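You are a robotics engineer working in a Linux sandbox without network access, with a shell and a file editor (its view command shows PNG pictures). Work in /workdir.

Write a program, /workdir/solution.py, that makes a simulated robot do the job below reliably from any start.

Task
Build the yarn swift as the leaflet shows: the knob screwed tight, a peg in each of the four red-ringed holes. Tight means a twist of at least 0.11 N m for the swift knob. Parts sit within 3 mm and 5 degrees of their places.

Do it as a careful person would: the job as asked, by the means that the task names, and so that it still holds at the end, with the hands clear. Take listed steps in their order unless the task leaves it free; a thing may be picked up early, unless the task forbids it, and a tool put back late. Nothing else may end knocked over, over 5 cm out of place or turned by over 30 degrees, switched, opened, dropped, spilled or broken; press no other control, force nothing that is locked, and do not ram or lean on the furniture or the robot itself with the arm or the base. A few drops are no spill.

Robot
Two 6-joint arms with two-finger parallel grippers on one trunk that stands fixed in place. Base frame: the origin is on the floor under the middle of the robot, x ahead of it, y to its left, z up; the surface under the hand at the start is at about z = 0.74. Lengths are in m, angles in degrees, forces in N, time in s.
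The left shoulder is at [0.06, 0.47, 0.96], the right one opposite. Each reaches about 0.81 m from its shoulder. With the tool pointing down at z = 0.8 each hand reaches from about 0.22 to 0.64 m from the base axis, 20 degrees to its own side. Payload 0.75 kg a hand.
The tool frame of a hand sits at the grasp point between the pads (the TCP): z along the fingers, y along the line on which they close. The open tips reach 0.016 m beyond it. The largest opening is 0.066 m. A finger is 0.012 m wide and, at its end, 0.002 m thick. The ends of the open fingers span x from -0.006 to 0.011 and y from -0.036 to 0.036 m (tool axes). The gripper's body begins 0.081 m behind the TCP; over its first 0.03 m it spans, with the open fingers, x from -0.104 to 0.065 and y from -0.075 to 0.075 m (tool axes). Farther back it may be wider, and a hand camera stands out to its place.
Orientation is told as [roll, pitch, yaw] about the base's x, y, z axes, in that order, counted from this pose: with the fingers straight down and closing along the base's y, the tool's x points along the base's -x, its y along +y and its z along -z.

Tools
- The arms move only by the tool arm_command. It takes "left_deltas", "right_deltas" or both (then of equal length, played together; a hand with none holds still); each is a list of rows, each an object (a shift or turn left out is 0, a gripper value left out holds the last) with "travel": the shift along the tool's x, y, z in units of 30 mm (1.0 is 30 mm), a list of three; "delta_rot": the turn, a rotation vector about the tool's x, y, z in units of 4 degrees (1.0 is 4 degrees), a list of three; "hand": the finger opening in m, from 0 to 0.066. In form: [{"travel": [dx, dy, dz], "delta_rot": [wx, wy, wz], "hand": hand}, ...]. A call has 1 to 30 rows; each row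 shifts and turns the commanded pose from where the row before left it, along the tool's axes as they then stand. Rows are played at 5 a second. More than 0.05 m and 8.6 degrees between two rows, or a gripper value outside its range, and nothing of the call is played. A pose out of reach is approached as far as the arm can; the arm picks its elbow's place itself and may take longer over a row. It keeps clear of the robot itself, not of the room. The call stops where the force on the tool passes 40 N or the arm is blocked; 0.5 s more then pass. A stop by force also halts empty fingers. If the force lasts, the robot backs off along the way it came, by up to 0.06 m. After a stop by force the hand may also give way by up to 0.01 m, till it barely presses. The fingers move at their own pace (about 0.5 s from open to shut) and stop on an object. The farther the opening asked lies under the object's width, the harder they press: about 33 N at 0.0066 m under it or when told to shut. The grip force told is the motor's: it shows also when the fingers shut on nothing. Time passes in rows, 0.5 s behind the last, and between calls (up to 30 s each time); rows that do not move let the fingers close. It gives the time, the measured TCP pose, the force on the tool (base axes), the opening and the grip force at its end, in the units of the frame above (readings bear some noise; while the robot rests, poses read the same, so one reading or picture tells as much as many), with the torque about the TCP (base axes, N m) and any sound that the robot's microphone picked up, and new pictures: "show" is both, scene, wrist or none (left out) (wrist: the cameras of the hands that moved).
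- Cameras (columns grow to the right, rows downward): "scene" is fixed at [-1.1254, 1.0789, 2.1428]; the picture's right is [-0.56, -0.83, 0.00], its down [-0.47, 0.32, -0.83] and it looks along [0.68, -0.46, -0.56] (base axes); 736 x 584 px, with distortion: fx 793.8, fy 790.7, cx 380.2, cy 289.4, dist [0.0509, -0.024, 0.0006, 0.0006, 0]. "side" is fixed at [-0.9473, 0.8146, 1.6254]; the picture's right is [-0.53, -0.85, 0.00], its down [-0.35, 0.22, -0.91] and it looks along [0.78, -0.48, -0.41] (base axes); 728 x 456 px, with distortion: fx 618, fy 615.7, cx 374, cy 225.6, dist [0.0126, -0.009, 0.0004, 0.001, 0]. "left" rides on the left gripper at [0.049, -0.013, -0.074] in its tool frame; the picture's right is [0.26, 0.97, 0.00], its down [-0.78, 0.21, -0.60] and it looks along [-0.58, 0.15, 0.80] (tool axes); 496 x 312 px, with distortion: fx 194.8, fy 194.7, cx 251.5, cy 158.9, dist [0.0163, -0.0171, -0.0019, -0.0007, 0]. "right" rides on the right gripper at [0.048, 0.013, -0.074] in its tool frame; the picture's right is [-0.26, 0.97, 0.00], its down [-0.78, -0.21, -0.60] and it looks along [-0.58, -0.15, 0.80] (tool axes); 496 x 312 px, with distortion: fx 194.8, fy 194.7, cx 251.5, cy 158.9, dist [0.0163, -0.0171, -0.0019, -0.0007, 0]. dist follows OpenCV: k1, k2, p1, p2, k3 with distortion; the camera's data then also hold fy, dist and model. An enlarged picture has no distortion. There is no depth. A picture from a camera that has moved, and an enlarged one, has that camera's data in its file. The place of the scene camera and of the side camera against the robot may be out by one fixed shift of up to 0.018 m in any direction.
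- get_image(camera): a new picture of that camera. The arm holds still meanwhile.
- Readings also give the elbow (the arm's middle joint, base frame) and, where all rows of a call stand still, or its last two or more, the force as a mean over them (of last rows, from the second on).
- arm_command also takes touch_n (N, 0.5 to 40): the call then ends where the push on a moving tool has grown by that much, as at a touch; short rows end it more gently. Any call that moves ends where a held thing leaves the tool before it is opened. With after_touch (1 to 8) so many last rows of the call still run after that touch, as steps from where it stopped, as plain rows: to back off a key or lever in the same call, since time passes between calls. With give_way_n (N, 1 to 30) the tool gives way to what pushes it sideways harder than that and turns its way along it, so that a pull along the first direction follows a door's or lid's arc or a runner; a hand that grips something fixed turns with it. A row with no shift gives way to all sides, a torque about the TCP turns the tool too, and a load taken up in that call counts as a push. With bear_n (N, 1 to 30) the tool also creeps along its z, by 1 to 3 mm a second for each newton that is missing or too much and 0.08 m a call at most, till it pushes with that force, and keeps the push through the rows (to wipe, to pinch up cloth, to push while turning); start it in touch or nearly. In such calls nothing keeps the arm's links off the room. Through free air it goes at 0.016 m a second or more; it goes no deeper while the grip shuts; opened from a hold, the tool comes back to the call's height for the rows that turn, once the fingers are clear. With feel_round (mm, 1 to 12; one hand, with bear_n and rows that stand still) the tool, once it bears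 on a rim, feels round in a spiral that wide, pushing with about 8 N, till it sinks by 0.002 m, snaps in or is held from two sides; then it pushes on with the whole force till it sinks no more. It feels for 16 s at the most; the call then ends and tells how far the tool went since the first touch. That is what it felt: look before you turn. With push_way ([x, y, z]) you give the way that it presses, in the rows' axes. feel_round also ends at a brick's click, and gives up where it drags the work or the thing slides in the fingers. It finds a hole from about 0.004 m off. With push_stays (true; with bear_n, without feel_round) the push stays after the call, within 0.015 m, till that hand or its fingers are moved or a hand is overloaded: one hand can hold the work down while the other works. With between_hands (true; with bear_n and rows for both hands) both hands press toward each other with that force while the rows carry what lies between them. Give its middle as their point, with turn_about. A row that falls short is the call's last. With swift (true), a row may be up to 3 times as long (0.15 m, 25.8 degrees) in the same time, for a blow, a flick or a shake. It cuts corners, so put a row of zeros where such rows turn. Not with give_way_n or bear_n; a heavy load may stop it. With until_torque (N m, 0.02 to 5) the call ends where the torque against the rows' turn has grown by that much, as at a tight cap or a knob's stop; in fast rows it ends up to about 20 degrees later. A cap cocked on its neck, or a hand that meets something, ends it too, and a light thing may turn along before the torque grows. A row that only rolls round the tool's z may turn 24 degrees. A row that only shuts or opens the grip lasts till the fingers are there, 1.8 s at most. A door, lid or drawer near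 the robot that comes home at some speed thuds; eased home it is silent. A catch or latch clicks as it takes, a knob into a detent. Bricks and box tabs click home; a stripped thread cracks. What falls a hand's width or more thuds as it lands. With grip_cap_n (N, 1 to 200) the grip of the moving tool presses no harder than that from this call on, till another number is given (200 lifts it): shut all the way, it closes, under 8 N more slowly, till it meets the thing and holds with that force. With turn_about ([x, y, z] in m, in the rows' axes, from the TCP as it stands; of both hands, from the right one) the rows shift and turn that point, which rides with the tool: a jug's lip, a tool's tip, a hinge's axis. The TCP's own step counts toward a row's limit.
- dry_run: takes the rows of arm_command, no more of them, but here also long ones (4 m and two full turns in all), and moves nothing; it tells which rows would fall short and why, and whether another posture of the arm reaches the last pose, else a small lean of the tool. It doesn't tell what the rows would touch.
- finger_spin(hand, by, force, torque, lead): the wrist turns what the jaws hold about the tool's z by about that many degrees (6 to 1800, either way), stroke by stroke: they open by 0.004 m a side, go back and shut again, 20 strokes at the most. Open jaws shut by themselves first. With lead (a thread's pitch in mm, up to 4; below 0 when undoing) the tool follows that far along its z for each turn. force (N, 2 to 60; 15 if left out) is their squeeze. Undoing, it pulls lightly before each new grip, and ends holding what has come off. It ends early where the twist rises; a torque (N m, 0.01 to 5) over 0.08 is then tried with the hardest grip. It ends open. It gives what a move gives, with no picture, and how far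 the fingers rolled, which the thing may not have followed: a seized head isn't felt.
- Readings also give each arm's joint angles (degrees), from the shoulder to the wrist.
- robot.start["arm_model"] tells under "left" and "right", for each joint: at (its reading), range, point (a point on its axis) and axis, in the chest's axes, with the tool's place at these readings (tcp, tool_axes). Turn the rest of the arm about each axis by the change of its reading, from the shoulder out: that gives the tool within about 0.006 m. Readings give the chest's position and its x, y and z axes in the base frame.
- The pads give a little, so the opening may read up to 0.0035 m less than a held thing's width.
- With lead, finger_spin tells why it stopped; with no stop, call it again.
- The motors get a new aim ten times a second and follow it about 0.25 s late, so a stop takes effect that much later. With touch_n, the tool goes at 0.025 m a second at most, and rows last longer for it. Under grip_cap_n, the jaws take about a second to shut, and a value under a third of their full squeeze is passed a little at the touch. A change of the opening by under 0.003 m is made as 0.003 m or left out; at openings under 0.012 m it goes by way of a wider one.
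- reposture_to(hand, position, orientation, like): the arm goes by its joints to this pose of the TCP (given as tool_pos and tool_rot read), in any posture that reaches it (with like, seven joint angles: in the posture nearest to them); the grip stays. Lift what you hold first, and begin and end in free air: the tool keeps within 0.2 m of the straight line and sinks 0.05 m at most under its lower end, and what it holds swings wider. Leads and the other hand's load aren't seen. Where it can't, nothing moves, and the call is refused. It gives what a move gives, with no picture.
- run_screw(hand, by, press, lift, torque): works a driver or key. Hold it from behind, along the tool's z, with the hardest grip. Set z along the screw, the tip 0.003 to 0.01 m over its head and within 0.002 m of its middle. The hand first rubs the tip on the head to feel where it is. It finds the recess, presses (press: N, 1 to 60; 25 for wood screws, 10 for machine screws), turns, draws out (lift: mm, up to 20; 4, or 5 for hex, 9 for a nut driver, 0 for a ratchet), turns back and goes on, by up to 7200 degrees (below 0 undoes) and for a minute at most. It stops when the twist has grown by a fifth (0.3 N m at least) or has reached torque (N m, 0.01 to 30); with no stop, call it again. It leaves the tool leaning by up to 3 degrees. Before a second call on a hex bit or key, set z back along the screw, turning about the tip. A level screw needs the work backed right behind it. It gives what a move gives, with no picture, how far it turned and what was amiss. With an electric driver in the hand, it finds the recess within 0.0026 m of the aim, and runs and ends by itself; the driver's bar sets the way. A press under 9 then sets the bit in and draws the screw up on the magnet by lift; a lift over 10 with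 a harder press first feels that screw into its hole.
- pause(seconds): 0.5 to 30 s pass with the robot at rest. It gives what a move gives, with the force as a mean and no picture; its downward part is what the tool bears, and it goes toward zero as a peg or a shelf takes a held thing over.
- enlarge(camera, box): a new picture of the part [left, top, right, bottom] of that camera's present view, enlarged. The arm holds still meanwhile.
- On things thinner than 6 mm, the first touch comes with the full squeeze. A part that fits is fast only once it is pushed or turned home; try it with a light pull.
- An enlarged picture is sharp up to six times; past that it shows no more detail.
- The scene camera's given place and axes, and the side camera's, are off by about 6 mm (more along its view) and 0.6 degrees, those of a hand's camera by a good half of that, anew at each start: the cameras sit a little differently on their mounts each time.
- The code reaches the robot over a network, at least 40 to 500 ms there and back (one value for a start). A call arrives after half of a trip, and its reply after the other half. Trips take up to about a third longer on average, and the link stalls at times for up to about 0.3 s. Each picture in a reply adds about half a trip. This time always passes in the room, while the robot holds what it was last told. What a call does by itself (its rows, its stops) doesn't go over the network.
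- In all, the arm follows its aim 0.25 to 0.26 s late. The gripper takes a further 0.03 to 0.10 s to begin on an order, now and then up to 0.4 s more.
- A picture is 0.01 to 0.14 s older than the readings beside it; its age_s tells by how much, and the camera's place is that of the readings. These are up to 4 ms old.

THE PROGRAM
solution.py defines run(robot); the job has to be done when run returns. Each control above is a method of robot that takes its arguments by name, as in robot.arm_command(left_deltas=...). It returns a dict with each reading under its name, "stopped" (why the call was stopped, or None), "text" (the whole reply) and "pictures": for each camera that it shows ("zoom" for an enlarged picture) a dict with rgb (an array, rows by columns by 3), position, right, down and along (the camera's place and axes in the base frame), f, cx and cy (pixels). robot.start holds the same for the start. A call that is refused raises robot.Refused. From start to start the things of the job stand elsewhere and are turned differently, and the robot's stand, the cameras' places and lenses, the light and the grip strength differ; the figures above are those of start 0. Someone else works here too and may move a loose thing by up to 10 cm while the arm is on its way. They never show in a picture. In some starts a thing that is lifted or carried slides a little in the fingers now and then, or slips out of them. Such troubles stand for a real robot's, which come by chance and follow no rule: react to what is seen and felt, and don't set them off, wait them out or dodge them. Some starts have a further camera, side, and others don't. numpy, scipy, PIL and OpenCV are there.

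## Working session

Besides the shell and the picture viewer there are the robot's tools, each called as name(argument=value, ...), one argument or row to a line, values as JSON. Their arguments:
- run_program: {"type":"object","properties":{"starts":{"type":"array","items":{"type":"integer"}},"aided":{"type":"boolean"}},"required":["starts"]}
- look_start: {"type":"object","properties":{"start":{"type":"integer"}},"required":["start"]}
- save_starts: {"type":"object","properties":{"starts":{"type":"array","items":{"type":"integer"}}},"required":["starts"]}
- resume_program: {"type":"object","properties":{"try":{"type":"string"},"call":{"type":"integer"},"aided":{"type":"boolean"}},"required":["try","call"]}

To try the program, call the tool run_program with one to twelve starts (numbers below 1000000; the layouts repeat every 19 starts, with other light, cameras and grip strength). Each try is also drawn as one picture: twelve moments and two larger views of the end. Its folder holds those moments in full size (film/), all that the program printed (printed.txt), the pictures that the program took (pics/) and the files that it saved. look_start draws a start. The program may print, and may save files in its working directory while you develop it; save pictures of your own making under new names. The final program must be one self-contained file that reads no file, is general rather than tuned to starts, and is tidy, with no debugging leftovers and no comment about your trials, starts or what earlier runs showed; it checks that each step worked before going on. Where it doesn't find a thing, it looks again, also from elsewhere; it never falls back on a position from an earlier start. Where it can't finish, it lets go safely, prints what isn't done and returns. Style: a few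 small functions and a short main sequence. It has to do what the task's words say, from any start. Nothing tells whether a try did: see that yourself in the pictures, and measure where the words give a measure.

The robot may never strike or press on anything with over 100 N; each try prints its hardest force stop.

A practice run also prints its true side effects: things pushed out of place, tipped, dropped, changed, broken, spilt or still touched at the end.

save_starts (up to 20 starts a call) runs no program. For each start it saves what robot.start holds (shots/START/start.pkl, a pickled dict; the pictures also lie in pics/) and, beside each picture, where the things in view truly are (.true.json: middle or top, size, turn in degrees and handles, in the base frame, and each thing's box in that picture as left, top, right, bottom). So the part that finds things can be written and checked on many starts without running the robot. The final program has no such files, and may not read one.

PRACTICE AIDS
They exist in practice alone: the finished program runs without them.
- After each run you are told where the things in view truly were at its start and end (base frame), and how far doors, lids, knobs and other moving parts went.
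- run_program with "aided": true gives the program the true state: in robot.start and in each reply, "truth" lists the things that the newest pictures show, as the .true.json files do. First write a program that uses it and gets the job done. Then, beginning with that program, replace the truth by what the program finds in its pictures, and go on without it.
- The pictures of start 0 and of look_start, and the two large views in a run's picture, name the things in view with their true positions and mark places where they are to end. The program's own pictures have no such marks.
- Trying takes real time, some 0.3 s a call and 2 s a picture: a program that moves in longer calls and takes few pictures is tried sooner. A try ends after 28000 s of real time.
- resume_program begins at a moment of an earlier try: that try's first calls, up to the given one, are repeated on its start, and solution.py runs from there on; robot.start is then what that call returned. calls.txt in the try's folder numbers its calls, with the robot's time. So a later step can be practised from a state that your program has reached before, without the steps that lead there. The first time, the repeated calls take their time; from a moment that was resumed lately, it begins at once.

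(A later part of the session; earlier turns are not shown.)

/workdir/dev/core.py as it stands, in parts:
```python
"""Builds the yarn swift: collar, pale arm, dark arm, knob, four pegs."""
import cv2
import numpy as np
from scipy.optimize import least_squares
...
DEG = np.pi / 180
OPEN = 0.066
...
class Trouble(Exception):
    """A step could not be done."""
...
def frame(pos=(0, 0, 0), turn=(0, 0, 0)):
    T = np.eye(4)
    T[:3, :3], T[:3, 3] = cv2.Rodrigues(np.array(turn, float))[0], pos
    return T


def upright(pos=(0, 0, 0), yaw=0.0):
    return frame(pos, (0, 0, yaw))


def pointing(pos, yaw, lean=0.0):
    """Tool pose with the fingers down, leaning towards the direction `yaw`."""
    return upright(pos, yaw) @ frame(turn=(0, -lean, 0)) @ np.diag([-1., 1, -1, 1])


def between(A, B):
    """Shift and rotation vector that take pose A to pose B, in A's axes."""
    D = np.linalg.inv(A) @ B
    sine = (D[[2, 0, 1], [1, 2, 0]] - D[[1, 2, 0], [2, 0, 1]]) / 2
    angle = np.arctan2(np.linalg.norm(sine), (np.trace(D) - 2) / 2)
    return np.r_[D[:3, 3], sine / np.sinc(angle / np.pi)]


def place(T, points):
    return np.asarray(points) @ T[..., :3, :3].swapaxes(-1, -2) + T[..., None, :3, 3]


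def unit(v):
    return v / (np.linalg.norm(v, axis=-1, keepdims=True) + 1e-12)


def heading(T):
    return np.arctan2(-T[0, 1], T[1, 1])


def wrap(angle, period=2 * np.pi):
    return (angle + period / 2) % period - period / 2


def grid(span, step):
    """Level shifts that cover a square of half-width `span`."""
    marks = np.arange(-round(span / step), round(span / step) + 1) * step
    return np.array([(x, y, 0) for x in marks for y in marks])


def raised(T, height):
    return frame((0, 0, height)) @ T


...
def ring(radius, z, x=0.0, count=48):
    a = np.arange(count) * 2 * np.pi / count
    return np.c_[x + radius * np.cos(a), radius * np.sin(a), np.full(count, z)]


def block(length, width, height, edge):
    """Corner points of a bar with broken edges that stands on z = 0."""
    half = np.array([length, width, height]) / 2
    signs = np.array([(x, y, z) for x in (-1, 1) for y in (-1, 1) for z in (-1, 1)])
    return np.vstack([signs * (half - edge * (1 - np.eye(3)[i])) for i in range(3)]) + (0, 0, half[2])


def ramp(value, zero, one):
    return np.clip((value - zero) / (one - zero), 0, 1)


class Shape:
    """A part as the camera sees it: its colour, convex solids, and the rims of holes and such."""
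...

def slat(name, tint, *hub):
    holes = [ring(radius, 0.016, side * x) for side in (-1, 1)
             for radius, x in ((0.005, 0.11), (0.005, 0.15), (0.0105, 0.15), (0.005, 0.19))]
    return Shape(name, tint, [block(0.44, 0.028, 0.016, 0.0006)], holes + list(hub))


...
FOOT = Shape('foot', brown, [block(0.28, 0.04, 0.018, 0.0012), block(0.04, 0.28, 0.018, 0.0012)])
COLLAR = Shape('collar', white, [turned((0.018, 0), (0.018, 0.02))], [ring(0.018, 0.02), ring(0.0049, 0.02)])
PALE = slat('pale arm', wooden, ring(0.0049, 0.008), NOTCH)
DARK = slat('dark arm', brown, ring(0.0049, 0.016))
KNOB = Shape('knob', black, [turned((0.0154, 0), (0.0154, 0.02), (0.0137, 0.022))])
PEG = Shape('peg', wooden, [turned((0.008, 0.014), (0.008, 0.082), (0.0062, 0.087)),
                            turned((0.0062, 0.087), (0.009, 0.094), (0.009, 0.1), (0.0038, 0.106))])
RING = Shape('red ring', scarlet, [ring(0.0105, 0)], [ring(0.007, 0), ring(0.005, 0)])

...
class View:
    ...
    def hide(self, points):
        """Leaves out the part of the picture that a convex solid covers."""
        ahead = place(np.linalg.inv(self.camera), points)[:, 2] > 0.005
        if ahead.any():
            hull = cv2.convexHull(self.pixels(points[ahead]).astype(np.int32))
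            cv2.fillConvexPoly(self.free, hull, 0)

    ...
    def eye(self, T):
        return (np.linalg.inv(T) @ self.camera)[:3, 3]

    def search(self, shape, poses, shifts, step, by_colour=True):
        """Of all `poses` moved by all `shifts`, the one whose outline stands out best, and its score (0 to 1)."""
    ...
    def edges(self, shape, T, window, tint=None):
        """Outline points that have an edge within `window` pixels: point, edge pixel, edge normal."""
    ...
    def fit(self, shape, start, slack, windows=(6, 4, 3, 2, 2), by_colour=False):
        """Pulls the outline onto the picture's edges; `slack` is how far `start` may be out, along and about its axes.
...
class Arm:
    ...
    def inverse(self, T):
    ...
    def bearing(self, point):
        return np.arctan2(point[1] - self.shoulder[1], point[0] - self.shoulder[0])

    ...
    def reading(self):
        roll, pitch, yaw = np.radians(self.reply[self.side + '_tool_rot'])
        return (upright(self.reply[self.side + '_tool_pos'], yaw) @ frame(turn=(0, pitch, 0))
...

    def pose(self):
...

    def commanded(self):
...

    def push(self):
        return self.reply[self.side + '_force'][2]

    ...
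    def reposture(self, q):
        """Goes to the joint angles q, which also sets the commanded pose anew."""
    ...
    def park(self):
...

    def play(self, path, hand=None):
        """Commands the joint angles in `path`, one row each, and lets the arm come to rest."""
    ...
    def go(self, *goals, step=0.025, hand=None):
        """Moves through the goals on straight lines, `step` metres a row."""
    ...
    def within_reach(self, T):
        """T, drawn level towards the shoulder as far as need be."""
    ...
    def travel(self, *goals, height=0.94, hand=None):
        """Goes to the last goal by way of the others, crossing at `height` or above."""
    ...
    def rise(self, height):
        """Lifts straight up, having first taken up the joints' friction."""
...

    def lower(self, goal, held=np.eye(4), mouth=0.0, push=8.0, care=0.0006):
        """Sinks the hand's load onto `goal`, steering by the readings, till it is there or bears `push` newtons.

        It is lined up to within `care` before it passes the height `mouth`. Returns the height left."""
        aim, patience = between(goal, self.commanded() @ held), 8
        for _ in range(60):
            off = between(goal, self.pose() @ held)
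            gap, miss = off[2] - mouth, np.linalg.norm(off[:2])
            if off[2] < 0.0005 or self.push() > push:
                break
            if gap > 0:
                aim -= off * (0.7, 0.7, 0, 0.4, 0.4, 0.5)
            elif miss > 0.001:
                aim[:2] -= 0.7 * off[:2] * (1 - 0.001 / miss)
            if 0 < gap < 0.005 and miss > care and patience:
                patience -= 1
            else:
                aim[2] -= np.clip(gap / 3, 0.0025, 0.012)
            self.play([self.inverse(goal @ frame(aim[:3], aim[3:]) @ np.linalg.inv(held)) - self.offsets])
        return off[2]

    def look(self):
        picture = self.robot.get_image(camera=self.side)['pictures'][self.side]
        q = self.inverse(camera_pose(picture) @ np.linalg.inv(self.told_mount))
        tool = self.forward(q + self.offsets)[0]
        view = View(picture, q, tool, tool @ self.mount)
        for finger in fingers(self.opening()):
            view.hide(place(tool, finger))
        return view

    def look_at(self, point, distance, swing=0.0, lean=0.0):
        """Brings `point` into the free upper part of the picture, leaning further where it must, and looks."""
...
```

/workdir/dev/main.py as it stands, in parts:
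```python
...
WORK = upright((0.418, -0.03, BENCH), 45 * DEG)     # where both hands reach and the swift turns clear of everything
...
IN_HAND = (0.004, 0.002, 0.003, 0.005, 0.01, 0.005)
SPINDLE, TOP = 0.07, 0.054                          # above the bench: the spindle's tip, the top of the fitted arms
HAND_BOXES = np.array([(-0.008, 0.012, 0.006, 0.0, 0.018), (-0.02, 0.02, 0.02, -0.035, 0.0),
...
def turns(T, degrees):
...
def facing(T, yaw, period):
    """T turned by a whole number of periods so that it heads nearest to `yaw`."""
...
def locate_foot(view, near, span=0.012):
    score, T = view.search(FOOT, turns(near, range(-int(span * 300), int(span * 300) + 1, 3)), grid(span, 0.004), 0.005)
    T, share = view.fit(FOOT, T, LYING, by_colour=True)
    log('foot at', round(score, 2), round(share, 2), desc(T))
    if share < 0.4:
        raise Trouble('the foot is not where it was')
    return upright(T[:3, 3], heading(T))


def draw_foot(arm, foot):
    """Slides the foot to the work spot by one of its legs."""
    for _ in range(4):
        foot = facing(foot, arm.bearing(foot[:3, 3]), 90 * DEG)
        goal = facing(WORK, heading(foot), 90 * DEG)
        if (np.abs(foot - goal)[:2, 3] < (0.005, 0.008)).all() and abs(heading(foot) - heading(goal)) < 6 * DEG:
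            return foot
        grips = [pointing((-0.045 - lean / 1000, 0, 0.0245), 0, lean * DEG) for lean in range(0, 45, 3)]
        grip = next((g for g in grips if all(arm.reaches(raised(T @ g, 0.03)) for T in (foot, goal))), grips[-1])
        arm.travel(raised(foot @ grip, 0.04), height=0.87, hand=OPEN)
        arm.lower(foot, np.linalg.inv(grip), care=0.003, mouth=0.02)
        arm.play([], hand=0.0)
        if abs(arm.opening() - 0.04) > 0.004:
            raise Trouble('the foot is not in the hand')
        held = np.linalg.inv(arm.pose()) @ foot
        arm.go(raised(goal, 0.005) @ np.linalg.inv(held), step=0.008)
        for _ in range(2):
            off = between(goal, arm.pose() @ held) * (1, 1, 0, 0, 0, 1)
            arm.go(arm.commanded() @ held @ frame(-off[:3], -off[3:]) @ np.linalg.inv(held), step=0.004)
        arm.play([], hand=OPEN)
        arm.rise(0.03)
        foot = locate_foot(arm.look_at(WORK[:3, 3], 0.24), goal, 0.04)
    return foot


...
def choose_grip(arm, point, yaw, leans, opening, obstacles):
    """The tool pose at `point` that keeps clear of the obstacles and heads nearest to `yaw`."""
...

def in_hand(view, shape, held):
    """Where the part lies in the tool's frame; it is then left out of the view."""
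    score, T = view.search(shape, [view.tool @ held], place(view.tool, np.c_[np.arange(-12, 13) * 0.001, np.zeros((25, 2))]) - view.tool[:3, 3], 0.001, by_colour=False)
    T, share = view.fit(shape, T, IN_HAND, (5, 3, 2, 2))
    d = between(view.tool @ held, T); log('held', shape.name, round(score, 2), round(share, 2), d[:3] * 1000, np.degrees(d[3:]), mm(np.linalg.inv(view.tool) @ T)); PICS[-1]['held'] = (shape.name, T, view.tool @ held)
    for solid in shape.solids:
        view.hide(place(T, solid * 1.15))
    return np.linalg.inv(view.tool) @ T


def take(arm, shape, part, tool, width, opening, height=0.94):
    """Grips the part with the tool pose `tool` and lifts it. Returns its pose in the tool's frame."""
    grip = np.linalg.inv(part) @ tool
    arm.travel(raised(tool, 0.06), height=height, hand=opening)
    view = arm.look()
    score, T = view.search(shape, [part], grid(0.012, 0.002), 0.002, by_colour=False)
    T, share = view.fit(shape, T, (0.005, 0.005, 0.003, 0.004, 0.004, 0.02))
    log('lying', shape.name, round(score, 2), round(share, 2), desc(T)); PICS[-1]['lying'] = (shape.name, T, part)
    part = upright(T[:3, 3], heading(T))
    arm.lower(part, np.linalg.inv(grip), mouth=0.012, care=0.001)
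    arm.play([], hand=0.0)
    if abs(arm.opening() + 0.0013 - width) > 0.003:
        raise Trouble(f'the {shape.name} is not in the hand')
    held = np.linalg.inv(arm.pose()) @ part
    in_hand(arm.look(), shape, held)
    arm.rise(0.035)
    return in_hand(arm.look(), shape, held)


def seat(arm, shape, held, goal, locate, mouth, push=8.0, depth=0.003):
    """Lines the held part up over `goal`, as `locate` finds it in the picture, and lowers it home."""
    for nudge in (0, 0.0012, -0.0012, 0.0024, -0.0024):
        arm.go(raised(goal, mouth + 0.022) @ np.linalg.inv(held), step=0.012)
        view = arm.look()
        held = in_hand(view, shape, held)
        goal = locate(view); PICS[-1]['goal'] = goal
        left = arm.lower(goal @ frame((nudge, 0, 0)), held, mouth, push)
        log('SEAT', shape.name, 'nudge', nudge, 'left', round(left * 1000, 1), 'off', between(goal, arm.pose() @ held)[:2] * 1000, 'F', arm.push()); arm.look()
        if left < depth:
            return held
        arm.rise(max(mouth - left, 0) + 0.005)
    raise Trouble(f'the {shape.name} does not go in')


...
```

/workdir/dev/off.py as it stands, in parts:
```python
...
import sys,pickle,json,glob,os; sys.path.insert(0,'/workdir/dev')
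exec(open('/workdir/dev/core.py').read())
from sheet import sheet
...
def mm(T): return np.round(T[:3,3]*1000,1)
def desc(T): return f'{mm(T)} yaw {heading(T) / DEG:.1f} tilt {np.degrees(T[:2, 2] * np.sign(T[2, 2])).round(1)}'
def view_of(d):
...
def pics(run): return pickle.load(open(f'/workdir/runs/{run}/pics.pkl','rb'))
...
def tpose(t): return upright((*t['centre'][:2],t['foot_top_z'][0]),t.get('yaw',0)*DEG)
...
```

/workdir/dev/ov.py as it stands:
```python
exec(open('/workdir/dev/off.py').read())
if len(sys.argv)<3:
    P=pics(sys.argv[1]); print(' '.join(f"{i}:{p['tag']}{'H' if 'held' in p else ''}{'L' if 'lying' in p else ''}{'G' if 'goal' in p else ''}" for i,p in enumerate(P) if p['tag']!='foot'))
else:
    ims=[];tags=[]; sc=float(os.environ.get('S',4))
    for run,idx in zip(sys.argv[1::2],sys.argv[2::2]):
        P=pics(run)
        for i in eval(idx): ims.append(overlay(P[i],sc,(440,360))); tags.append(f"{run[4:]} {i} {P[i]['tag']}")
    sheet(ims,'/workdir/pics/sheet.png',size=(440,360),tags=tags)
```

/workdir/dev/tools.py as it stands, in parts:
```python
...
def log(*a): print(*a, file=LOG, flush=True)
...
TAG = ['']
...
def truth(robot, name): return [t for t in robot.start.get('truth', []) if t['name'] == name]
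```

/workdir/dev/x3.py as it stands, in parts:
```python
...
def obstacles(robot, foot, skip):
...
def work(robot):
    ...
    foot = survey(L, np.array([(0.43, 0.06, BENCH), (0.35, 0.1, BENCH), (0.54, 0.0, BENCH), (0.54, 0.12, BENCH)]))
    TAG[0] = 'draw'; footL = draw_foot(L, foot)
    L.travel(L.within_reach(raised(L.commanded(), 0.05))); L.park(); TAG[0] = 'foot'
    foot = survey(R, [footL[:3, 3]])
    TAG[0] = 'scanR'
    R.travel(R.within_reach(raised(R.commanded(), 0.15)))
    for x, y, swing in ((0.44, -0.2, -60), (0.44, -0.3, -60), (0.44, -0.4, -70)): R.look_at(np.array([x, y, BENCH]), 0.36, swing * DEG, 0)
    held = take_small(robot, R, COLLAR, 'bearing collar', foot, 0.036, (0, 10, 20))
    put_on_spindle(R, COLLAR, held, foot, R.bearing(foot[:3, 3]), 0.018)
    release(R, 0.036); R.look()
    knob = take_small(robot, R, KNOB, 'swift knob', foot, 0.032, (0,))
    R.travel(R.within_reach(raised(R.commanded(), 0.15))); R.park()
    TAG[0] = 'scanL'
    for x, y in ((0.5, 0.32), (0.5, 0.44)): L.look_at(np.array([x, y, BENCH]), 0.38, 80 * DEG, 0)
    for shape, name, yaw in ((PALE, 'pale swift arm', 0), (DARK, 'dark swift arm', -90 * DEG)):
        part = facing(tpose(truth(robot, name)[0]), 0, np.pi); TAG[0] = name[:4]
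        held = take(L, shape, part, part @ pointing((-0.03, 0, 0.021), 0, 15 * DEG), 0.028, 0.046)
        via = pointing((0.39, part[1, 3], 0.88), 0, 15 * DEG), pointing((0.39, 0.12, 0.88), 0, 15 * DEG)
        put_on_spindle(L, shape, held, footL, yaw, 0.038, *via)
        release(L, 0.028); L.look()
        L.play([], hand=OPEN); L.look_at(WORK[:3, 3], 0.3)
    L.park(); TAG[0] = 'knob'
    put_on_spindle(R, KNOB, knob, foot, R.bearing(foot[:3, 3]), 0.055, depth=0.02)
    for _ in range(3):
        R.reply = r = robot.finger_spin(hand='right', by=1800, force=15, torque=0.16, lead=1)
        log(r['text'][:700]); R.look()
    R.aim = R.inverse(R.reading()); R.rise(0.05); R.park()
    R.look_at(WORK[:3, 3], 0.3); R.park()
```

```bash
cd /workdir
python3 - <<'E'
s=open('dev/core.py').read()
a=s.index('def block('); b=s.index('def ramp(')
s=s[:a]+'''def block(low, high, radius=0.0):
    """Corner points of a box with rounded edges."""
    low, high = np.array(low), np.array(high)
    signs, ball = np.array(list(product((-1, 1), repeat=3))), unit(np.array(list(product(range(3), repeat=3))[1:]))
    return np.unique((signs[:, None] * ((high - low) / 2 + radius * (ball - 1))).reshape(-1, 3), axis=0) + (low + high) / 2


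'''+s[b:]
s=s.replace("import cv2\n","from itertools import product\n\nimport cv2\n",1)
a=s.index('def slat('); b=s.index('COLLAR = ')
s=s[:a]+'''HOLES = [ring(radius, 0.016, side * x) for side in (-1, 1)
         for radius, x in ((0.005, 0.11), (0.005, 0.15), (0.0105, 0.15), (0.005, 0.19))]
NOTCH = np.array([(0.0144, -0.014, 0.008), (0.0144, 0.014, 0.008), (0.0144, 0.014, 0.016), (0.0144, -0.014, 0.016)])
FOOT = Shape('foot', brown, [block((-x, -y, 0), (x, y, 0.022), 0.0045) for x, y in ((0.14, 0.02), (0.02, 0.14))])
'''+s[b:]
s=s.replace('''PALE = slat('pale arm', wooden, ring(0.0049, 0.008), NOTCH)
DARK = slat('dark arm', brown, ring(0.0049, 0.016))
''','''PALE = Shape('pale arm', wooden, [block((x0, -0.014, 0), (x1, 0.014, z), 0.001) for x0, x1, z in (
    (-0.22, -0.0144, 0.016), (-0.02, 0.02, 0.008), (0.0144, 0.22, 0.016))], HOLES + [ring(0.0049, 0.008), NOTCH])
DARK = Shape('dark arm', brown, [block((-0.22, -0.014, 0), (0.22, 0.014, 0.016), 0.001)], HOLES + [ring(0.0049, 0.016)])
''')
s=s.replace('''RING = Shape(''','''RINGS = Shape('red rings', scarlet, [place(upright(yaw=k * 90 * DEG), ring(0.0105, 0, 0.15)) for k in range(4)])
RING = Shape(''')
a=s.index('    def lower('); b=s.index('    def look(self)')
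s=s[:a]+'''    def lower(self, goal, held=np.eye(4), mouth=0.0, push=3.5, care=0.0005):
        """Sinks the hand's load onto `goal`, steering by the readings, till it is there or bears `push` newtons.

        It is lined up to within `care` before it passes the height `mouth`. Returns the height left."""
        aim, free, patience = between(goal, self.commanded() @ held), [2.0], 14
        for _ in range(70):
            off = between(goal, self.pose() @ held)
            gap, miss = off[2] - mouth, np.linalg.norm(off[:2])
            if off[2] < 0.0005 or gap < 0.016 and self.push() > max(np.median(free), 2) + push:
                break
            if gap > 0:
                free.append(self.push())
                aim -= off * (0.7, 0.7, 0, 0.4, 0.4, 0.5)
            elif miss > 0.001:
                aim[:2] -= 0.5 * off[:2] * (1 - 0.001 / miss)
            if gap > 0 and miss > care + 0.1 * max(gap - 0.003, 0) and patience:
                patience -= 1
                aim[:2] -= 0.0003 * unit(off[:2])
            else:
                aim[2] -= np.clip(gap / 4, 0.002, 0.012)
            self.play([self.inverse(goal @ frame(aim[:3], aim[3:]) @ np.linalg.inv(held)) - self.offsets])
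        return off[2]

'''+s[b:]
open('dev/core.py','w').write(s)
s=open('dev/main.py').read()
s=s.replace("SPINDLE, TOP = 0.07, 0.054                          # above the bench: the spindle's tip, the top of the fitted arms","SPINDLE, TOP = 0.07, 0.058                          # above the bench: the spindle's tip, the top of the fitted arms")
s=s.replace("if share < 0.4:","if share < 0.25:").replace("0, 0.0245), 0,","0, 0.026), 0,")
a=s.index('def in_hand('); b=s.index('def take(')
s=s[:a]+'''def in_hand(view, shape, held, spread=6):
    """Where the part lies in the tool's frame; it is then left out of the view."""
    pads = view.tool @ frame((0.004, 0, 0.01))
    poses = [pads @ frame(turn=(0, angle * DEG, 0)) @ np.linalg.inv(pads) @ view.tool @ held
             for angle in np.arange(-spread, spread + 1, 1.5)]
    score, T = view.search(shape, poses, grid(0.005, 0.00125)[:, [0, 2, 1]] @ view.tool[:3, :3].T, 0.001, by_colour=False)
    T, share = view.fit(shape, T, IN_HAND, (5, 3, 2, 2))
    d = between(view.tool @ held, T); log('held', shape.name, round(score, 2), round(share, 2), d[:3] * 1000, np.degrees(d[3:]), mm(np.linalg.inv(view.tool) @ T)); PICS[-1]['held'] = (shape.name, T, view.tool @ held)
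    for solid in shape.solids:
        view.hide(place(T, solid + 0.001 * unit(solid - solid.mean(axis=0))))
    return np.linalg.inv(view.tool) @ T


'''+s[b:]
s=s.replace("    in_hand(arm.look(), shape, held)\n    arm.rise","    held = in_hand(arm.look(), shape, held)\n    arm.rise")
a=s.index('def seat(')
s=s[:a]+'''def seat(arm, shape, held, goal, locate, mouth, hover, push=3.5, depth=0.004):
    """Lines the held part up over `goal`, as `locate` finds it in the picture, and lowers it home."""
    for nudge in (0, -0.001, 0.001, -0.002, 0.002):
        arm.go(raised(goal, hover) @ np.linalg.inv(held), step=0.012)
        view = arm.look()
        held = in_hand(view, shape, held)
        goal = locate(view); PICS[-1]['goal'] = goal
        left = arm.lower(goal @ frame((nudge, 0, 0)), held, mouth, push)
        log('SEAT', shape.name, 'nudge', nudge, 'left', round(left * 1000, 1), 'off', between(goal, arm.pose() @ held)[:2] * 1000, 'F', arm.push()); in_hand(arm.look(), shape, held, 21)
        if left < depth:
            return held
        arm.rise(hover - left - 0.01)
    raise Trouble(f'the {shape.name} does not go in')


def release(arm, width):
    arm.play([], hand=min(width + 0.014, OPEN))
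    arm.rise(0.05)


def put_on_spindle(arm, shape, held, foot, yaw, height, mouth, *via, depth=0.004):
    goal, hover = upright(foot[:3, 3] + (0, 0, height), yaw), SPINDLE - height + 0.022
    arm.travel(*via, raised(goal, hover + 0.008) @ np.linalg.inv(held), height=0.89)
    return seat(arm, shape, held, goal, lambda view: upright(locate_foot(view, foot)[:3, 3] + (0, 0, height), yaw), mouth, hover, depth=depth)


def swift_angle(arm, foot):
    view = arm.look_at(foot[:3, 3] + (-0.05, -0.06, TOP), 0.33)
    score, T = view.search(RINGS, turns(raised(foot, TOP), np.arange(0, 90, 0.5)), grid(0.004, 0.002), 0.0015)
    log('swift', round(score, 2), desc(T))
    return heading(T)


def turn_swift(arm, foot, start, end):
    """Turns the swift with the open fingers astride one of its arms."""
    def fork(angle):
        point = place(upright(foot[:3, 3], angle), (0.11, 0, TOP + 0.005))[0]
        return pointing(point, arm.bearing(point), 7 * DEG) @ upright(yaw=wrap(arm.bearing(point) - angle - np.pi))

    arm.travel(raised(fork(start), 0.04), hand=0.05)
    arm.lower(fork(start) @ pointing((0, 0, 0), 0), pointing((0, 0, 0), 0), mouth=0.012, care=0.002)
    arm.play([], hand=0.034)
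    arm.go(*map(fork, np.linspace(start, end + 0.045 * np.sign(end - start), 10)), step=0.008)
    release(arm, 0.04)


def locate_ring(view, near):
    score, T = view.search(RING, [near], grid(0.03, 0.0015), 0.0012)
    T, share = view.fit(RING, T, (0.005, 0.005, 0.0005, 0.002, 0.002, 0.002), (4, 3, 2, 2))
    log('ring', round(score, 2), round(share, 2), desc(T)); PICS[-1]['lying'] = (RING.name, T, near)
    return upright(T[:3, 3], heading(near))
'''
open('dev/main.py','w').write(s)
s=open('dev/x3.py').read()
s=s.replace("R.bearing(foot[:3, 3]), 0.018)","R.bearing(foot[:3, 3]), 0.022, 0.036)")
s=s.replace("for shape, name, yaw in ((PALE, 'pale swift arm', 0), (DARK, 'dark swift arm', -90 * DEG)):","for shape, name, yaw, mouth in ((PALE, 'pale swift arm', 0, 0.016), (DARK, 'dark swift arm', -90 * DEG, 0.008)):")
s=s.replace("pointing((-0.03, 0, 0.021), 0, 15 * DEG)","pointing((-0.025, 0, 0.0215), 0, 17 * DEG)")
s=s.replace("put_on_spindle(L, shape, held, footL, yaw, 0.038, *via)","put_on_spindle(L, shape, held, footL, yaw, 0.042, mouth, *via)")
s=s.replace("R.bearing(foot[:3, 3]), 0.055, depth=0.02)","R.bearing(foot[:3, 3]), 0.058, 0.012, depth=0.02)")
a=s.index("    for _ in range(3):\n        R.reply")
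s=s[:a]+'''    for _ in range(3):
        R.reply = r = robot.finger_spin(hand='right', by=1800, force=15, torque=0.16, lead=1)
        log('SPIN', desc(R.pose()), r['stopped'], {k: v for k, v in r.items() if not k.startswith(('left', 'right', 'chest', 'text', 'pic', 'truth'))}, r['text'][:400].replace('\\n', ' | ')); R.look()
        if r['stopped']: break
    R.aim = R.inverse(R.reading()); R.play([], hand=0.05); R.rise(0.06); R.reposture(R.inverse(pointing((0.35, -0.15, 0.98), 0)))
    R.play([], hand=OPEN); TAG[0] = 'swift'
    foot = locate_foot(R.look_at(WORK[:3, 3], 0.3), foot, 0.03)
    spot = heading(facing(foot, -135 * DEG, 90 * DEG))
    for k, t in enumerate(sorted(truth(robot, 'yarn peg'), key=lambda t: t['centre'][0])):
        TAG[0] = 'swift'; R.play([], hand=OPEN)
        angle = swift_angle(R, foot); want = spot + (k > 0) * 90 * DEG
        turn_swift(R, foot, want + wrap(angle - want, 90 * DEG), spot)
        TAG[0] = 'peg'; part = tpose(t)
        R.travel(pointing(part[:3, 3] + (0, -0.1, 0.2), 90 * DEG, 15 * DEG), hand=OPEN); R.look()
        tool = choose_grip(R, part[:3, 3] + (0, 0, 0.06), 90 * DEG, (15,), 0.03, obstacles(robot, foot, part)); log('grip', desc(tool))
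        held = take(R, PEG, upright(part[:3, 3], heading(tool)), tool, 0.016, 0.03)
        ring0 = upright(place(upright(foot[:3, 3], spot), (0.15, 0, TOP))[0], spot + np.pi)
        goal = raised(ring0, -0.014)
        R.travel(raised(goal, 0.06) @ np.linalg.inv(held))
        seat(R, PEG, held, goal, lambda view: raised(locate_ring(view, ring0), -0.014), 0.014, 0.05, push=10)
        release(R, 0.016); R.look()
    R.travel(R.within_reach(raised(R.commanded(), 0.1)), hand=OPEN); R.look_at(WORK[:3, 3], 0.35); R.park()
'''
s=s.replace("r['stopped']: break","r['stopped']: break")
open('dev/x3.py','w').write(s)
E
cat > /tmp/t5.py <<'E'
exec(open('/workdir/dev/off.py').read()); PICS=[{}]; log=print
exec(open('/workdir/dev/main.py').read())
import time
for st,idx in ((0,(40,41,42,43)),(14,(40,41,42))):
    P=pics(f'012_start{st}'); d=P[40]; held=np.linalg.inv(d['tool'])@d['held'][2]
    for i in idx:
        t=time.time(); in_hand(view_of(P[i]),PALE,held,21 if i==43 else 6); print(round(time.time()-t,1))
E
python3 /tmp/t5.py; dev/build.sh 2400 core tools main x3; timeout 300 python3 dev/mock2.py 0 14 2>&1 | tail; grep -E "^(SEAT|grip|TROU)" /tmp/mock/log.txt
```

```text
held pale arm 0.61 0.9 [-0.28 -0.1  -0.48] [0.09 0.26 0.12] [-22.6   0.3  27.9]
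0.2
held pale arm 0.61 0.91 [ 0.11 -0.07 -0.63] [0.07 0.23 0.09] [-23.    0.4  28.1]
0.2
held pale arm 0.48 0.89 [ 0.06 -0.15 -3.35] [ 0.1   2.4  -0.14] [-22.2   0.3  30.8]
0.2
held pale arm 0.33 0.87 [ 1.34 -0.38 11.09] [  0.19 -22.1   -0.43] [-27.2   0.1  17.2]
0.5
held pale arm 0.59 0.87 [-0.35  0.64 -0.69] [ 0.04  0.34 -0.03] [-25.2   0.8  27.2]
0.2
held pale arm 0.57 0.88 [-0.58  0.56 -0.53] [0.03 0.41 0.  ] [-25.1   0.7  27. ]
0.2
held pale arm 0.43 0.63 [-0.04  0.64 -0.89] [ 0.07  0.38 -0.07] [-25.5   0.8  27.5]
0.2
0 ok 610 calls 11.5 s
14 ok 609 calls 11.2 s
grip [ 451.  -319.   768.5] yaw -38.9 tilt [-15.3  12.3]
SEAT collar nudge 0 left 0.1 off [-0.  0.] F 0
grip [ 515.  -333.   768.5] yaw -93.2 tilt [-0. -0.]
SEAT pale arm nudge 0 left 0.1 off [-0.  0.] F 0
SEAT dark arm nudge 0 left -0.5 off [-0. -0.] F 0
SEAT knob nudge 0 left -1.0 off [-0. -0.] F 0
grip [ 436. -396.  810.] yaw 51.1 tilt [ -9.3 -11.5]
SEAT peg nudge 0 left 0.4 off [-0. -0.] F 0
grip [ 496. -392.  810.] yaw 90.1 tilt [  0.  -14.8]
SEAT peg nudge 0 left 0.4 off [-0. -0.] F 0
grip [ 556. -388.  810.] yaw 89.4 tilt [ -0.2 -14.8]
SEAT peg nudge 0 left 0.4 off [-0. -0.] F 0
grip [ 615. -384.  810.] yaw 88.8 tilt [ -0.3 -14.8]
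SEAT peg nudge 0 left 0.4 off [-0. -0.] F 0
```

run_program(
  starts=[14,16],
  aided=true,
)

```text
start 14: the program ran to its end; ended at 733 s after 475 calls; force stops 0; side effects: swift high is still touched; swift knob is still touched; picture: runs/013_start14/film.png
truly, at the start (base frame, m): swift foot middle [0.501, 0.08, 0.775], turned 167.0 degrees; bearing collar middle [0.451, -0.319, 0.756], turned 63.0 degrees; pale swift arm middle [0.57, 0.406, 0.754], turned -12.0 degrees; dark swift arm middle [0.583, 0.47, 0.754], turned -12.0 degrees; yarn peg middle [0.436, -0.396, 0.803], turned -86.0 degrees; yarn peg middle [0.496, -0.392, 0.803], turned -86.0 degrees; yarn peg middle [0.556, -0.388, 0.803], turned -86.0 degrees; yarn peg middle [0.615, -0.384, 0.803], turned -86.0 degrees; swift knob middle [0.515, -0.333, 0.757], turned -149.0 degrees; peg tray middle [0.523, -0.355, 0.752], turned -86.0 degrees
truly, at the end (base frame, m): swift foot middle [0.421, -0.026, 0.775], turned 136.0 degrees; bearing collar middle [0.42, -0.027, 0.772], turned 154.0 degrees; pale swift arm middle [0.42, -0.026, 0.79], turned -2.0 degrees; dark swift arm middle [0.416, -0.023, 0.827], turned -90.0 degrees; yarn peg middle [0.436, -0.396, 0.803], turned -86.0 degrees; yarn peg middle [0.496, -0.392, 0.803], turned -86.0 degrees; yarn peg middle [0.556, -0.388, 0.803], turned -86.0 degrees; yarn peg middle [0.615, -0.384, 0.803], turned -86.0 degrees; swift knob middle [0.298, -0.549, 1.006], turned -56.0 degrees; peg tray middle [0.523, -0.355, 0.752], turned -86.0 degrees
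TROUBLE the foot is not where it was

start 16: the program ran to its end; ended at 559 s after 299 calls; force stops 0; side effects: swift high is still touched; swift knob is still touched; picture: runs/013_start16/film.png
truly, at the start (base frame, m): swift foot middle [0.49, 0.005, 0.775], turned 92.0 degrees; bearing collar middle [0.481, -0.321, 0.756], turned 113.0 degrees; pale swift arm middle [0.55, 0.309, 0.754], turned 5.0 degrees; dark swift arm middle [0.544, 0.374, 0.754], turned 5.0 degrees; yarn peg middle [0.395, -0.412, 0.803], turned -93.0 degrees; yarn peg middle [0.455, -0.415, 0.803], turned -93.0 degrees; yarn peg middle [0.515, -0.418, 0.803], turned -93.0 degrees; yarn peg middle [0.575, -0.42, 0.803], turned -93.0 degrees; swift knob middle [0.368, -0.222, 0.751], turned -80.0 degrees; peg tray middle [0.486, -0.381, 0.752], turned -93.0 degrees
truly, at the end (base frame, m): swift foot middle [0.415, -0.033, 0.775], turned 134.0 degrees; bearing collar middle [0.415, -0.033, 0.772], turned 149.0 degrees; pale swift arm middle [0.415, -0.032, 0.79], turned 1.0 degrees; dark swift arm middle [0.411, -0.027, 0.825], turned -90.0 degrees; yarn peg middle [0.395, -0.412, 0.803], turned -93.0 degrees; yarn peg middle [0.455, -0.415, 0.803], turned -93.0 degrees; yarn peg middle [0.515, -0.417, 0.803], turned -93.0 degrees; yarn peg middle [0.575, -0.42, 0.803], turned -93.0 degrees; swift knob middle [0.303, -0.545, 1.008], turned -120.0 degrees; peg tray middle [0.486, -0.381, 0.752], turned -93.0 degrees; long tray middle [0.547, 0.342, 0.745], turned -85.0 degrees; leaflet middle [0.832, -0.066, 0.873], turned -77.0 degrees
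TROUBLE the foot is not where it was
```

```bash
cd /workdir; for s in 14 16; do grep -vE "^   " runs/013_start$s/log.txt | grep -v "^foot [0-9]" | cut -c1-150; echo; done; python3 dev/ov.py 013_start14;  python3 dev/ov.py 013_start16
```

```text
CAL left [501.1  79.8 740. ] yaw 77.3 tilt [0. 0.] [ 0.39 -0.06  0.44 -1.03 -0.89 -0.45] [-5.03 -1.62  3.34] [-0.12  0.26  0.24] 4.5 9
foot at 0.64 0.94 [424.2 -30.4 740.8] yaw -41.7 tilt [0.1 0.1]
foot at 0.63 0.92 [420.7 -27.1 740.6] yaw -43.7 tilt [0.1 0.1]
CAL right [424.2 -26.3 740. ] yaw 46.7 tilt [0. 0.] [-0.3  -0.29  0.69  0.82 -1.73  1.07] [-2.58 -4.03 -8.04] [-0.11  0.06  0.08] 9.0 8
grip [ 455.  -319.   768.5] yaw -39.1 tilt [-15.2  12.4]
lying collar 0.99 0.91 [ 452.8 -318.   746.1] yaw -39.1 tilt [-0.  0.]
held collar 0.64 0.87 [-0.18 -0.77 -0.92] [0.01 0.67 0.  ] [ 6.8  0.  22. ]
held collar 0.66 0.93 [-0.28  0.03  0.12] [ 0.08  0.01 -0.  ] [ 7.1  0.1 21.8]
held collar 0.58 0.88 [ 0.8  -0.01 -0.54] [-0.01 -0.79 -0.  ] [ 6.5  0.1 22.6]
foot at 0.36 0.75 [424.3 -26.6 740. ] yaw 46.7 tilt [-0.1  0.1]
SEAT collar nudge 0 left 34.9 off [-0.08  0.56] F 7.7
held collar 0.61 0.85 [-0.58  0.12  0.33] [ 0.04  0.66 -0.  ] [ 6.9  0.2 22.1]
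held collar 0.57 0.87 [-0.03  0.01 -0.1 ] [0.01 0.33 0.  ] [ 6.6  0.1 22.7]
foot at 0.36 0.8 [424.1 -26.5 739.8] yaw 46.7 tilt [-0.1  0.1]
SEAT collar nudge -0.001 left 35.1 off [0.13 0.03] F 7.9
held collar 0.6 0.84 [-0.43  0.09  0.36] [ 0.02  0.14 -0.  ] [ 6.9  0.2 22.2]
held collar 0.57 0.86 [-0.04  0.    0.01] [ 0.01  0.1  -0.  ] [ 6.6  0.1 22.6]
foot at 0.37 0.75 [424.3 -26.7 739.9] yaw 46.7 tilt [-0.   0.1]
SEAT collar nudge 0.001 left 35.2 off [0.49 0.26] F 8.0
held collar 0.61 0.85 [-0.43  0.1   0.37] [ 0.    0.12 -0.  ] [ 6.9  0.2 22.1]
held collar 0.59 0.86 [-0.23  0.03  0.08] [ 0.    0.29 -0.  ] [ 6.8  0.1 22.5]
foot at 0.39 0.76 [424.  -26.4 739.8] yaw 46.7 tilt [-0.1  0.2]
SEAT collar nudge -0.002 left -0.4 off [-1.57  0.54] F 4.3
held collar 0.57 0.79 [-0.44 -0.05  0.41] [-0.02  0.03  0.  ] [ 7.1  0.  21.9]
grip [ 517.  -333.   768.5] yaw -93.3 tilt [-0. -0.]
lying knob 0.97 0.84 [ 517.2 -333.1  744. ] yaw -93.4 tilt [0. 0.]
held knob 0.58 0.58 [ 0.23 -0.5   0.04] [-0.03 -1.45 -0.01] [ 0.1 -0.4 22.6]
held knob 0.61 0.74 [-0.46 -0.06 -0.58] [0.03 5.99 0.03] [ 0.5 -0.5 23.2]
lying pale arm 0.62 0.95 [569.3 406.4 745.5] yaw -11.6 tilt [0.2 0.1]
held pale arm 0.53 0.89 [ 0.33  1.14 -0.84] [0.05 0.07 0.01] [-16.2   0.3  27.3]
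held pale arm 0.57 0.9 [-0.17 -0.06  0.11] [ 0.02  0.   -0.  ] [-16.1   0.2  27.1]
held pale arm 0.44 0.68 [ 0.54  0.1  -0.31] [ 0.14  0.02 -0.02] [-16.5   0.3  27.6]
foot at 0.12 0.45 [420.  -28.4 740.6] yaw -43.6 tilt [ 0. -0.]
SEAT pale arm nudge 0 left 26.0 off [ 1.33 -1.85] F 7.9
held pale arm 0.44 0.71 [ 0.14  0.12 -0.06] [0.2  0.04 0.08] [-16.6   0.4  27.7]
held pale arm 0.45 0.78 [ 0.17  0.15 -0.07] [0.23 0.06 0.14] [-16.6   0.4  27.7]
foot at 0.13 0.48 [420.1 -27.9 740.6] yaw -43.7 tilt [-0.  0.]
SEAT pale arm nudge -0.001 left 14.9 off [-0.11 -0.85] F 8.5
held pale arm 0.48 0.73 [-0.17  0.01  0.13] [ 0.19 -0.01 -0.01] [-16.5   0.5  27.5]
held pale arm 0.47 0.75 [-0.12 -0.04  0.09] [ 0.2  -0.01 -0.05] [-16.5   0.4  27.6]
foot at 0.12 0.48 [420.2 -28.1 740.4] yaw -43.6 tilt [-0.  0.]
SEAT pale arm nudge 0.001 left -0.4 off [ 0.99 -0.26] F 4.0
held pale arm 0.49 0.82 [ 0.11 -0.04  0.1 ] [ 0.13  0.11 -0.03] [-16.7   0.4  27.5]
lying dark arm 0.54 0.83 [584.7 471.1 743.7] yaw -11.7 tilt [-0.1 -0. ]
held dark arm 0.49 0.77 [-1.2  -0.51  0.68] [0.13 0.12 0.18] [-17.2   0.4  27.2]
held dark arm 0.52 0.72 [ 0.1   0.6  -0.23] [ 0.09 -0.09 -0.21] [-17.3   1.   27.4]
held dark arm 0.53 0.86 [ 1.85  0.04 -1.08] [ 0.05 -0.16 -0.04] [-18.7   1.   29. ]
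foot at 0.13 0.31 [421.2 -28.4 740.4] yaw -43.6 tilt [0. 0.]
SEAT dark arm nudge 0 left 13.4 off [0.55 0.53] F 6.2
held dark arm 0.51 0.8 [-1.51 -0.49  1.07] [0.04 0.05 0.13] [-17.6   0.5  27.5]
held dark arm 0.49 0.83 [0.12 0.02 0.06] [ 0.08 -0.22 -0.03] [-18.9   1.1  28.9]
foot at 0.1 0.28 [421.4 -28.  740. ] yaw -43.5 tilt [-0. -0.]
SEAT dark arm nudge -0.001 left 9.7 off [-1.19  1.14] F 6.0
held dark arm 0.54 0.86 [ 0.08 -0.13  3.49] [ 0.13 -6.09  0.23] [-19.9   0.9  25.6]
held dark arm 0.53 0.85 [0.85 0.01 3.25] [ 0.13 -6.2   0.19] [-20.6   1.   26. ]
foot at 0.12 0.23 [422.1 -27.6 738.2] yaw -42.8 tilt [0.  0.1]
TROUBLE the foot is not where it was

CAL left [493.    5.3 740. ] yaw 1.9 tilt [0. 0.] [ 0.05 -0.23  0.26 -0.14 -0.78 -2.4 ] [-0.67 -1.52  3.57] [-0.41 -0.19 -0.09] 3.0 9
foot at 0.67 0.92 [416.4 -31.9 740. ] yaw -45.5 tilt [ 0. -0.]
CAL right [418.8 -30.5 740. ] yaw 43.2 tilt [0. 0.] [-1.62 -0.53  0.65  4.34 -1.46 -0.82] [ 1.33 -3.6  -9.64] [-0.05  0.18  0.1 ] 10.7 9
grip [ 485.  -319.   768.5] yaw 19.6 tilt [-0. -0.]
lying collar 1.0 0.96 [ 484.3 -319.7  746.2] yaw 19.5 tilt [-0.1 -0.1]
held collar 0.65 0.92 [ 1.19  0.47 -0.53] [-0.03 -0.67  0.01] [-1.3 -0.  21.9]
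held collar 0.59 0.9 [-0.39 -0.03  0.11] [-0.05  1.38 -0.  ] [-1.  -0.1 21.8]
held collar 0.6 0.9 [ 0.07 -0.09 -0.01] [-0.   -0.45  0.  ] [-1.  -0.2 21.8]
foot at 0.48 0.88 [418.4 -30.2 739.7] yaw 43.3 tilt [-0.1 -0.1]
SEAT collar nudge 0 left -1.0 off [-0.32 -0.22] F 4.3
held collar 0.56 0.61 [ 0.52 -0.06  0.1 ] [ 0.08 -2.91  0.01] [-1.5 -0.2 21.7]
grip [ 372.  -222.   762.5] yaw 38.5 tilt [-0. -0.]
lying knob 0.98 0.83 [ 372.4 -220.2  737.7] yaw 38.5 tilt [-0.  0.]
held knob 0.63 0.62 [ 0.24 -0.29  0.05] [0.08 5.94 0.  ] [-1.6 -0.7 20.2]
held knob 0.65 0.56 [-1.13  0.25  0.37] [ 0.07  5.76 -0.  ] [-0.5 -0.4 19.7]
lying pale arm 0.63 0.88 [548.8 308.6 748.5] yaw 5.2 tilt [ 0.3 -0. ]
held pale arm 0.59 0.82 [-0.27 -0.04 -1.52] [ 0.18 -0.11 -0.08] [-19.2  -0.2  27.1]
held pale arm 0.57 0.85 [ 0.59  0.12 -0.27] [ 0.13 -0.01  0.01] [-19.7  -0.1  27.5]
held pale arm 0.46 0.73 [ 0.41  0.12 -2.98] [0.14 2.47 0.11] [-19.2   0.1  30.5]
foot at 0.14 0.54 [416.7 -31.6 739.6] yaw -45.5 tilt [-0. -0.]
SEAT pale arm nudge 0 left 16.6 off [-0.33 -0.88] F 6.9
held pale arm 0.48 0.75 [0.44 0.01 0.23] [ 0.1  -0.07  0.02] [-19.7   0.1  30.4]
held pale arm 0.46 0.69 [0.08 0.04 0.15] [ 0.12 -0.16  0.03] [-19.4   0.1  30.4]
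foot at 0.13 0.54 [417.  -31.9 739.5] yaw -45.5 tilt [-0. -0.]
SEAT pale arm nudge -0.001 left 0.5 off [-1.7  -0.45] F 0.7
held pale arm 0.48 0.74 [-0.15 -0.01  0.2 ] [0.13 0.17 0.03] [-19.3   0.1  30.1]
lying dark arm 0.55 0.87 [546.1 375.  746.1] yaw 5.2 tilt [ 0.1 -0. ]
held dark arm 0.44 0.88 [ 0.39 -1.09 -0.42] [ 0.03 -0.02  0.11] [-15.6  -0.1  28. ]
held dark arm 0.55 0.84 [-2.98  0.17  1.76] [-0.03  0.41 -0.03] [-13.3   0.1  25.4]
held dark arm 0.51 0.86 [ 3.49  0.04 -2.23] [ 0.   -0.49  0.  ] [-16.    0.2  28.6]
foot at 0.13 0.27 [416.8 -32.2 740. ] yaw -45.5 tilt [0.  0.1]
SEAT dark arm nudge 0 left 12.7 off [0.06 0.39] F 6.2
held dark arm 0.51 0.84 [-0.71 -0.02  1.49] [ 0.   -3.08 -0.05] [-15.7   0.1  26.9]
held dark arm 0.52 0.85 [0.44 0.03 1.45] [-0.01 -3.2   0.01] [-16.8   0.2  27.3]
foot at 0.1 0.23 [416.7 -32.7 739.3] yaw -45.6 tilt [0.  0.1]
TROUBLE the foot is not where it was

9:draw 10:draw 20:scanR 21:scanR 22:scanR 23:collar 24:collarL 25:collarH 26:collarH 27:collarHG 28:collarH 29:collarHG 30:collarH 31:collarHG 32:collarH 33:collarHG 34:collarH 35:collar 36:knob 37:knobL 38:knobH 39:knobH 40:scanL 41:scanL 42:paleL 43:paleH 44:paleH 45:paleHG 46:paleH 47:paleHG 48:paleH 49:paleHG 50:paleH 51:pale 52:pale 53:darkL 54:darkH 55:darkH 56:darkHG 57:darkH 58:darkHG 59:darkH 60:darkH
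9:draw 19:scanR 20:scanR 21:scanR 22:collar 23:collarL 24:collarH 25:collarH 26:collarHG 27:collarH 28:collar 29:knob 30:knobL 31:knobH 32:knobH 33:scanL 34:scanL 35:paleL 36:paleH 37:paleH 38:paleHG 39:paleH 40:paleHG 41:paleH 42:pale 43:pale 44:darkL 45:darkH 46:darkH 47:darkHG 48:darkH 49:darkH
```

```bash
cd /workdir
S=2.2 python3 dev/ov.py 013_start14 "[52,56,57]" 013_start16 "[46,47,48]"
```

```text
(no output)
```

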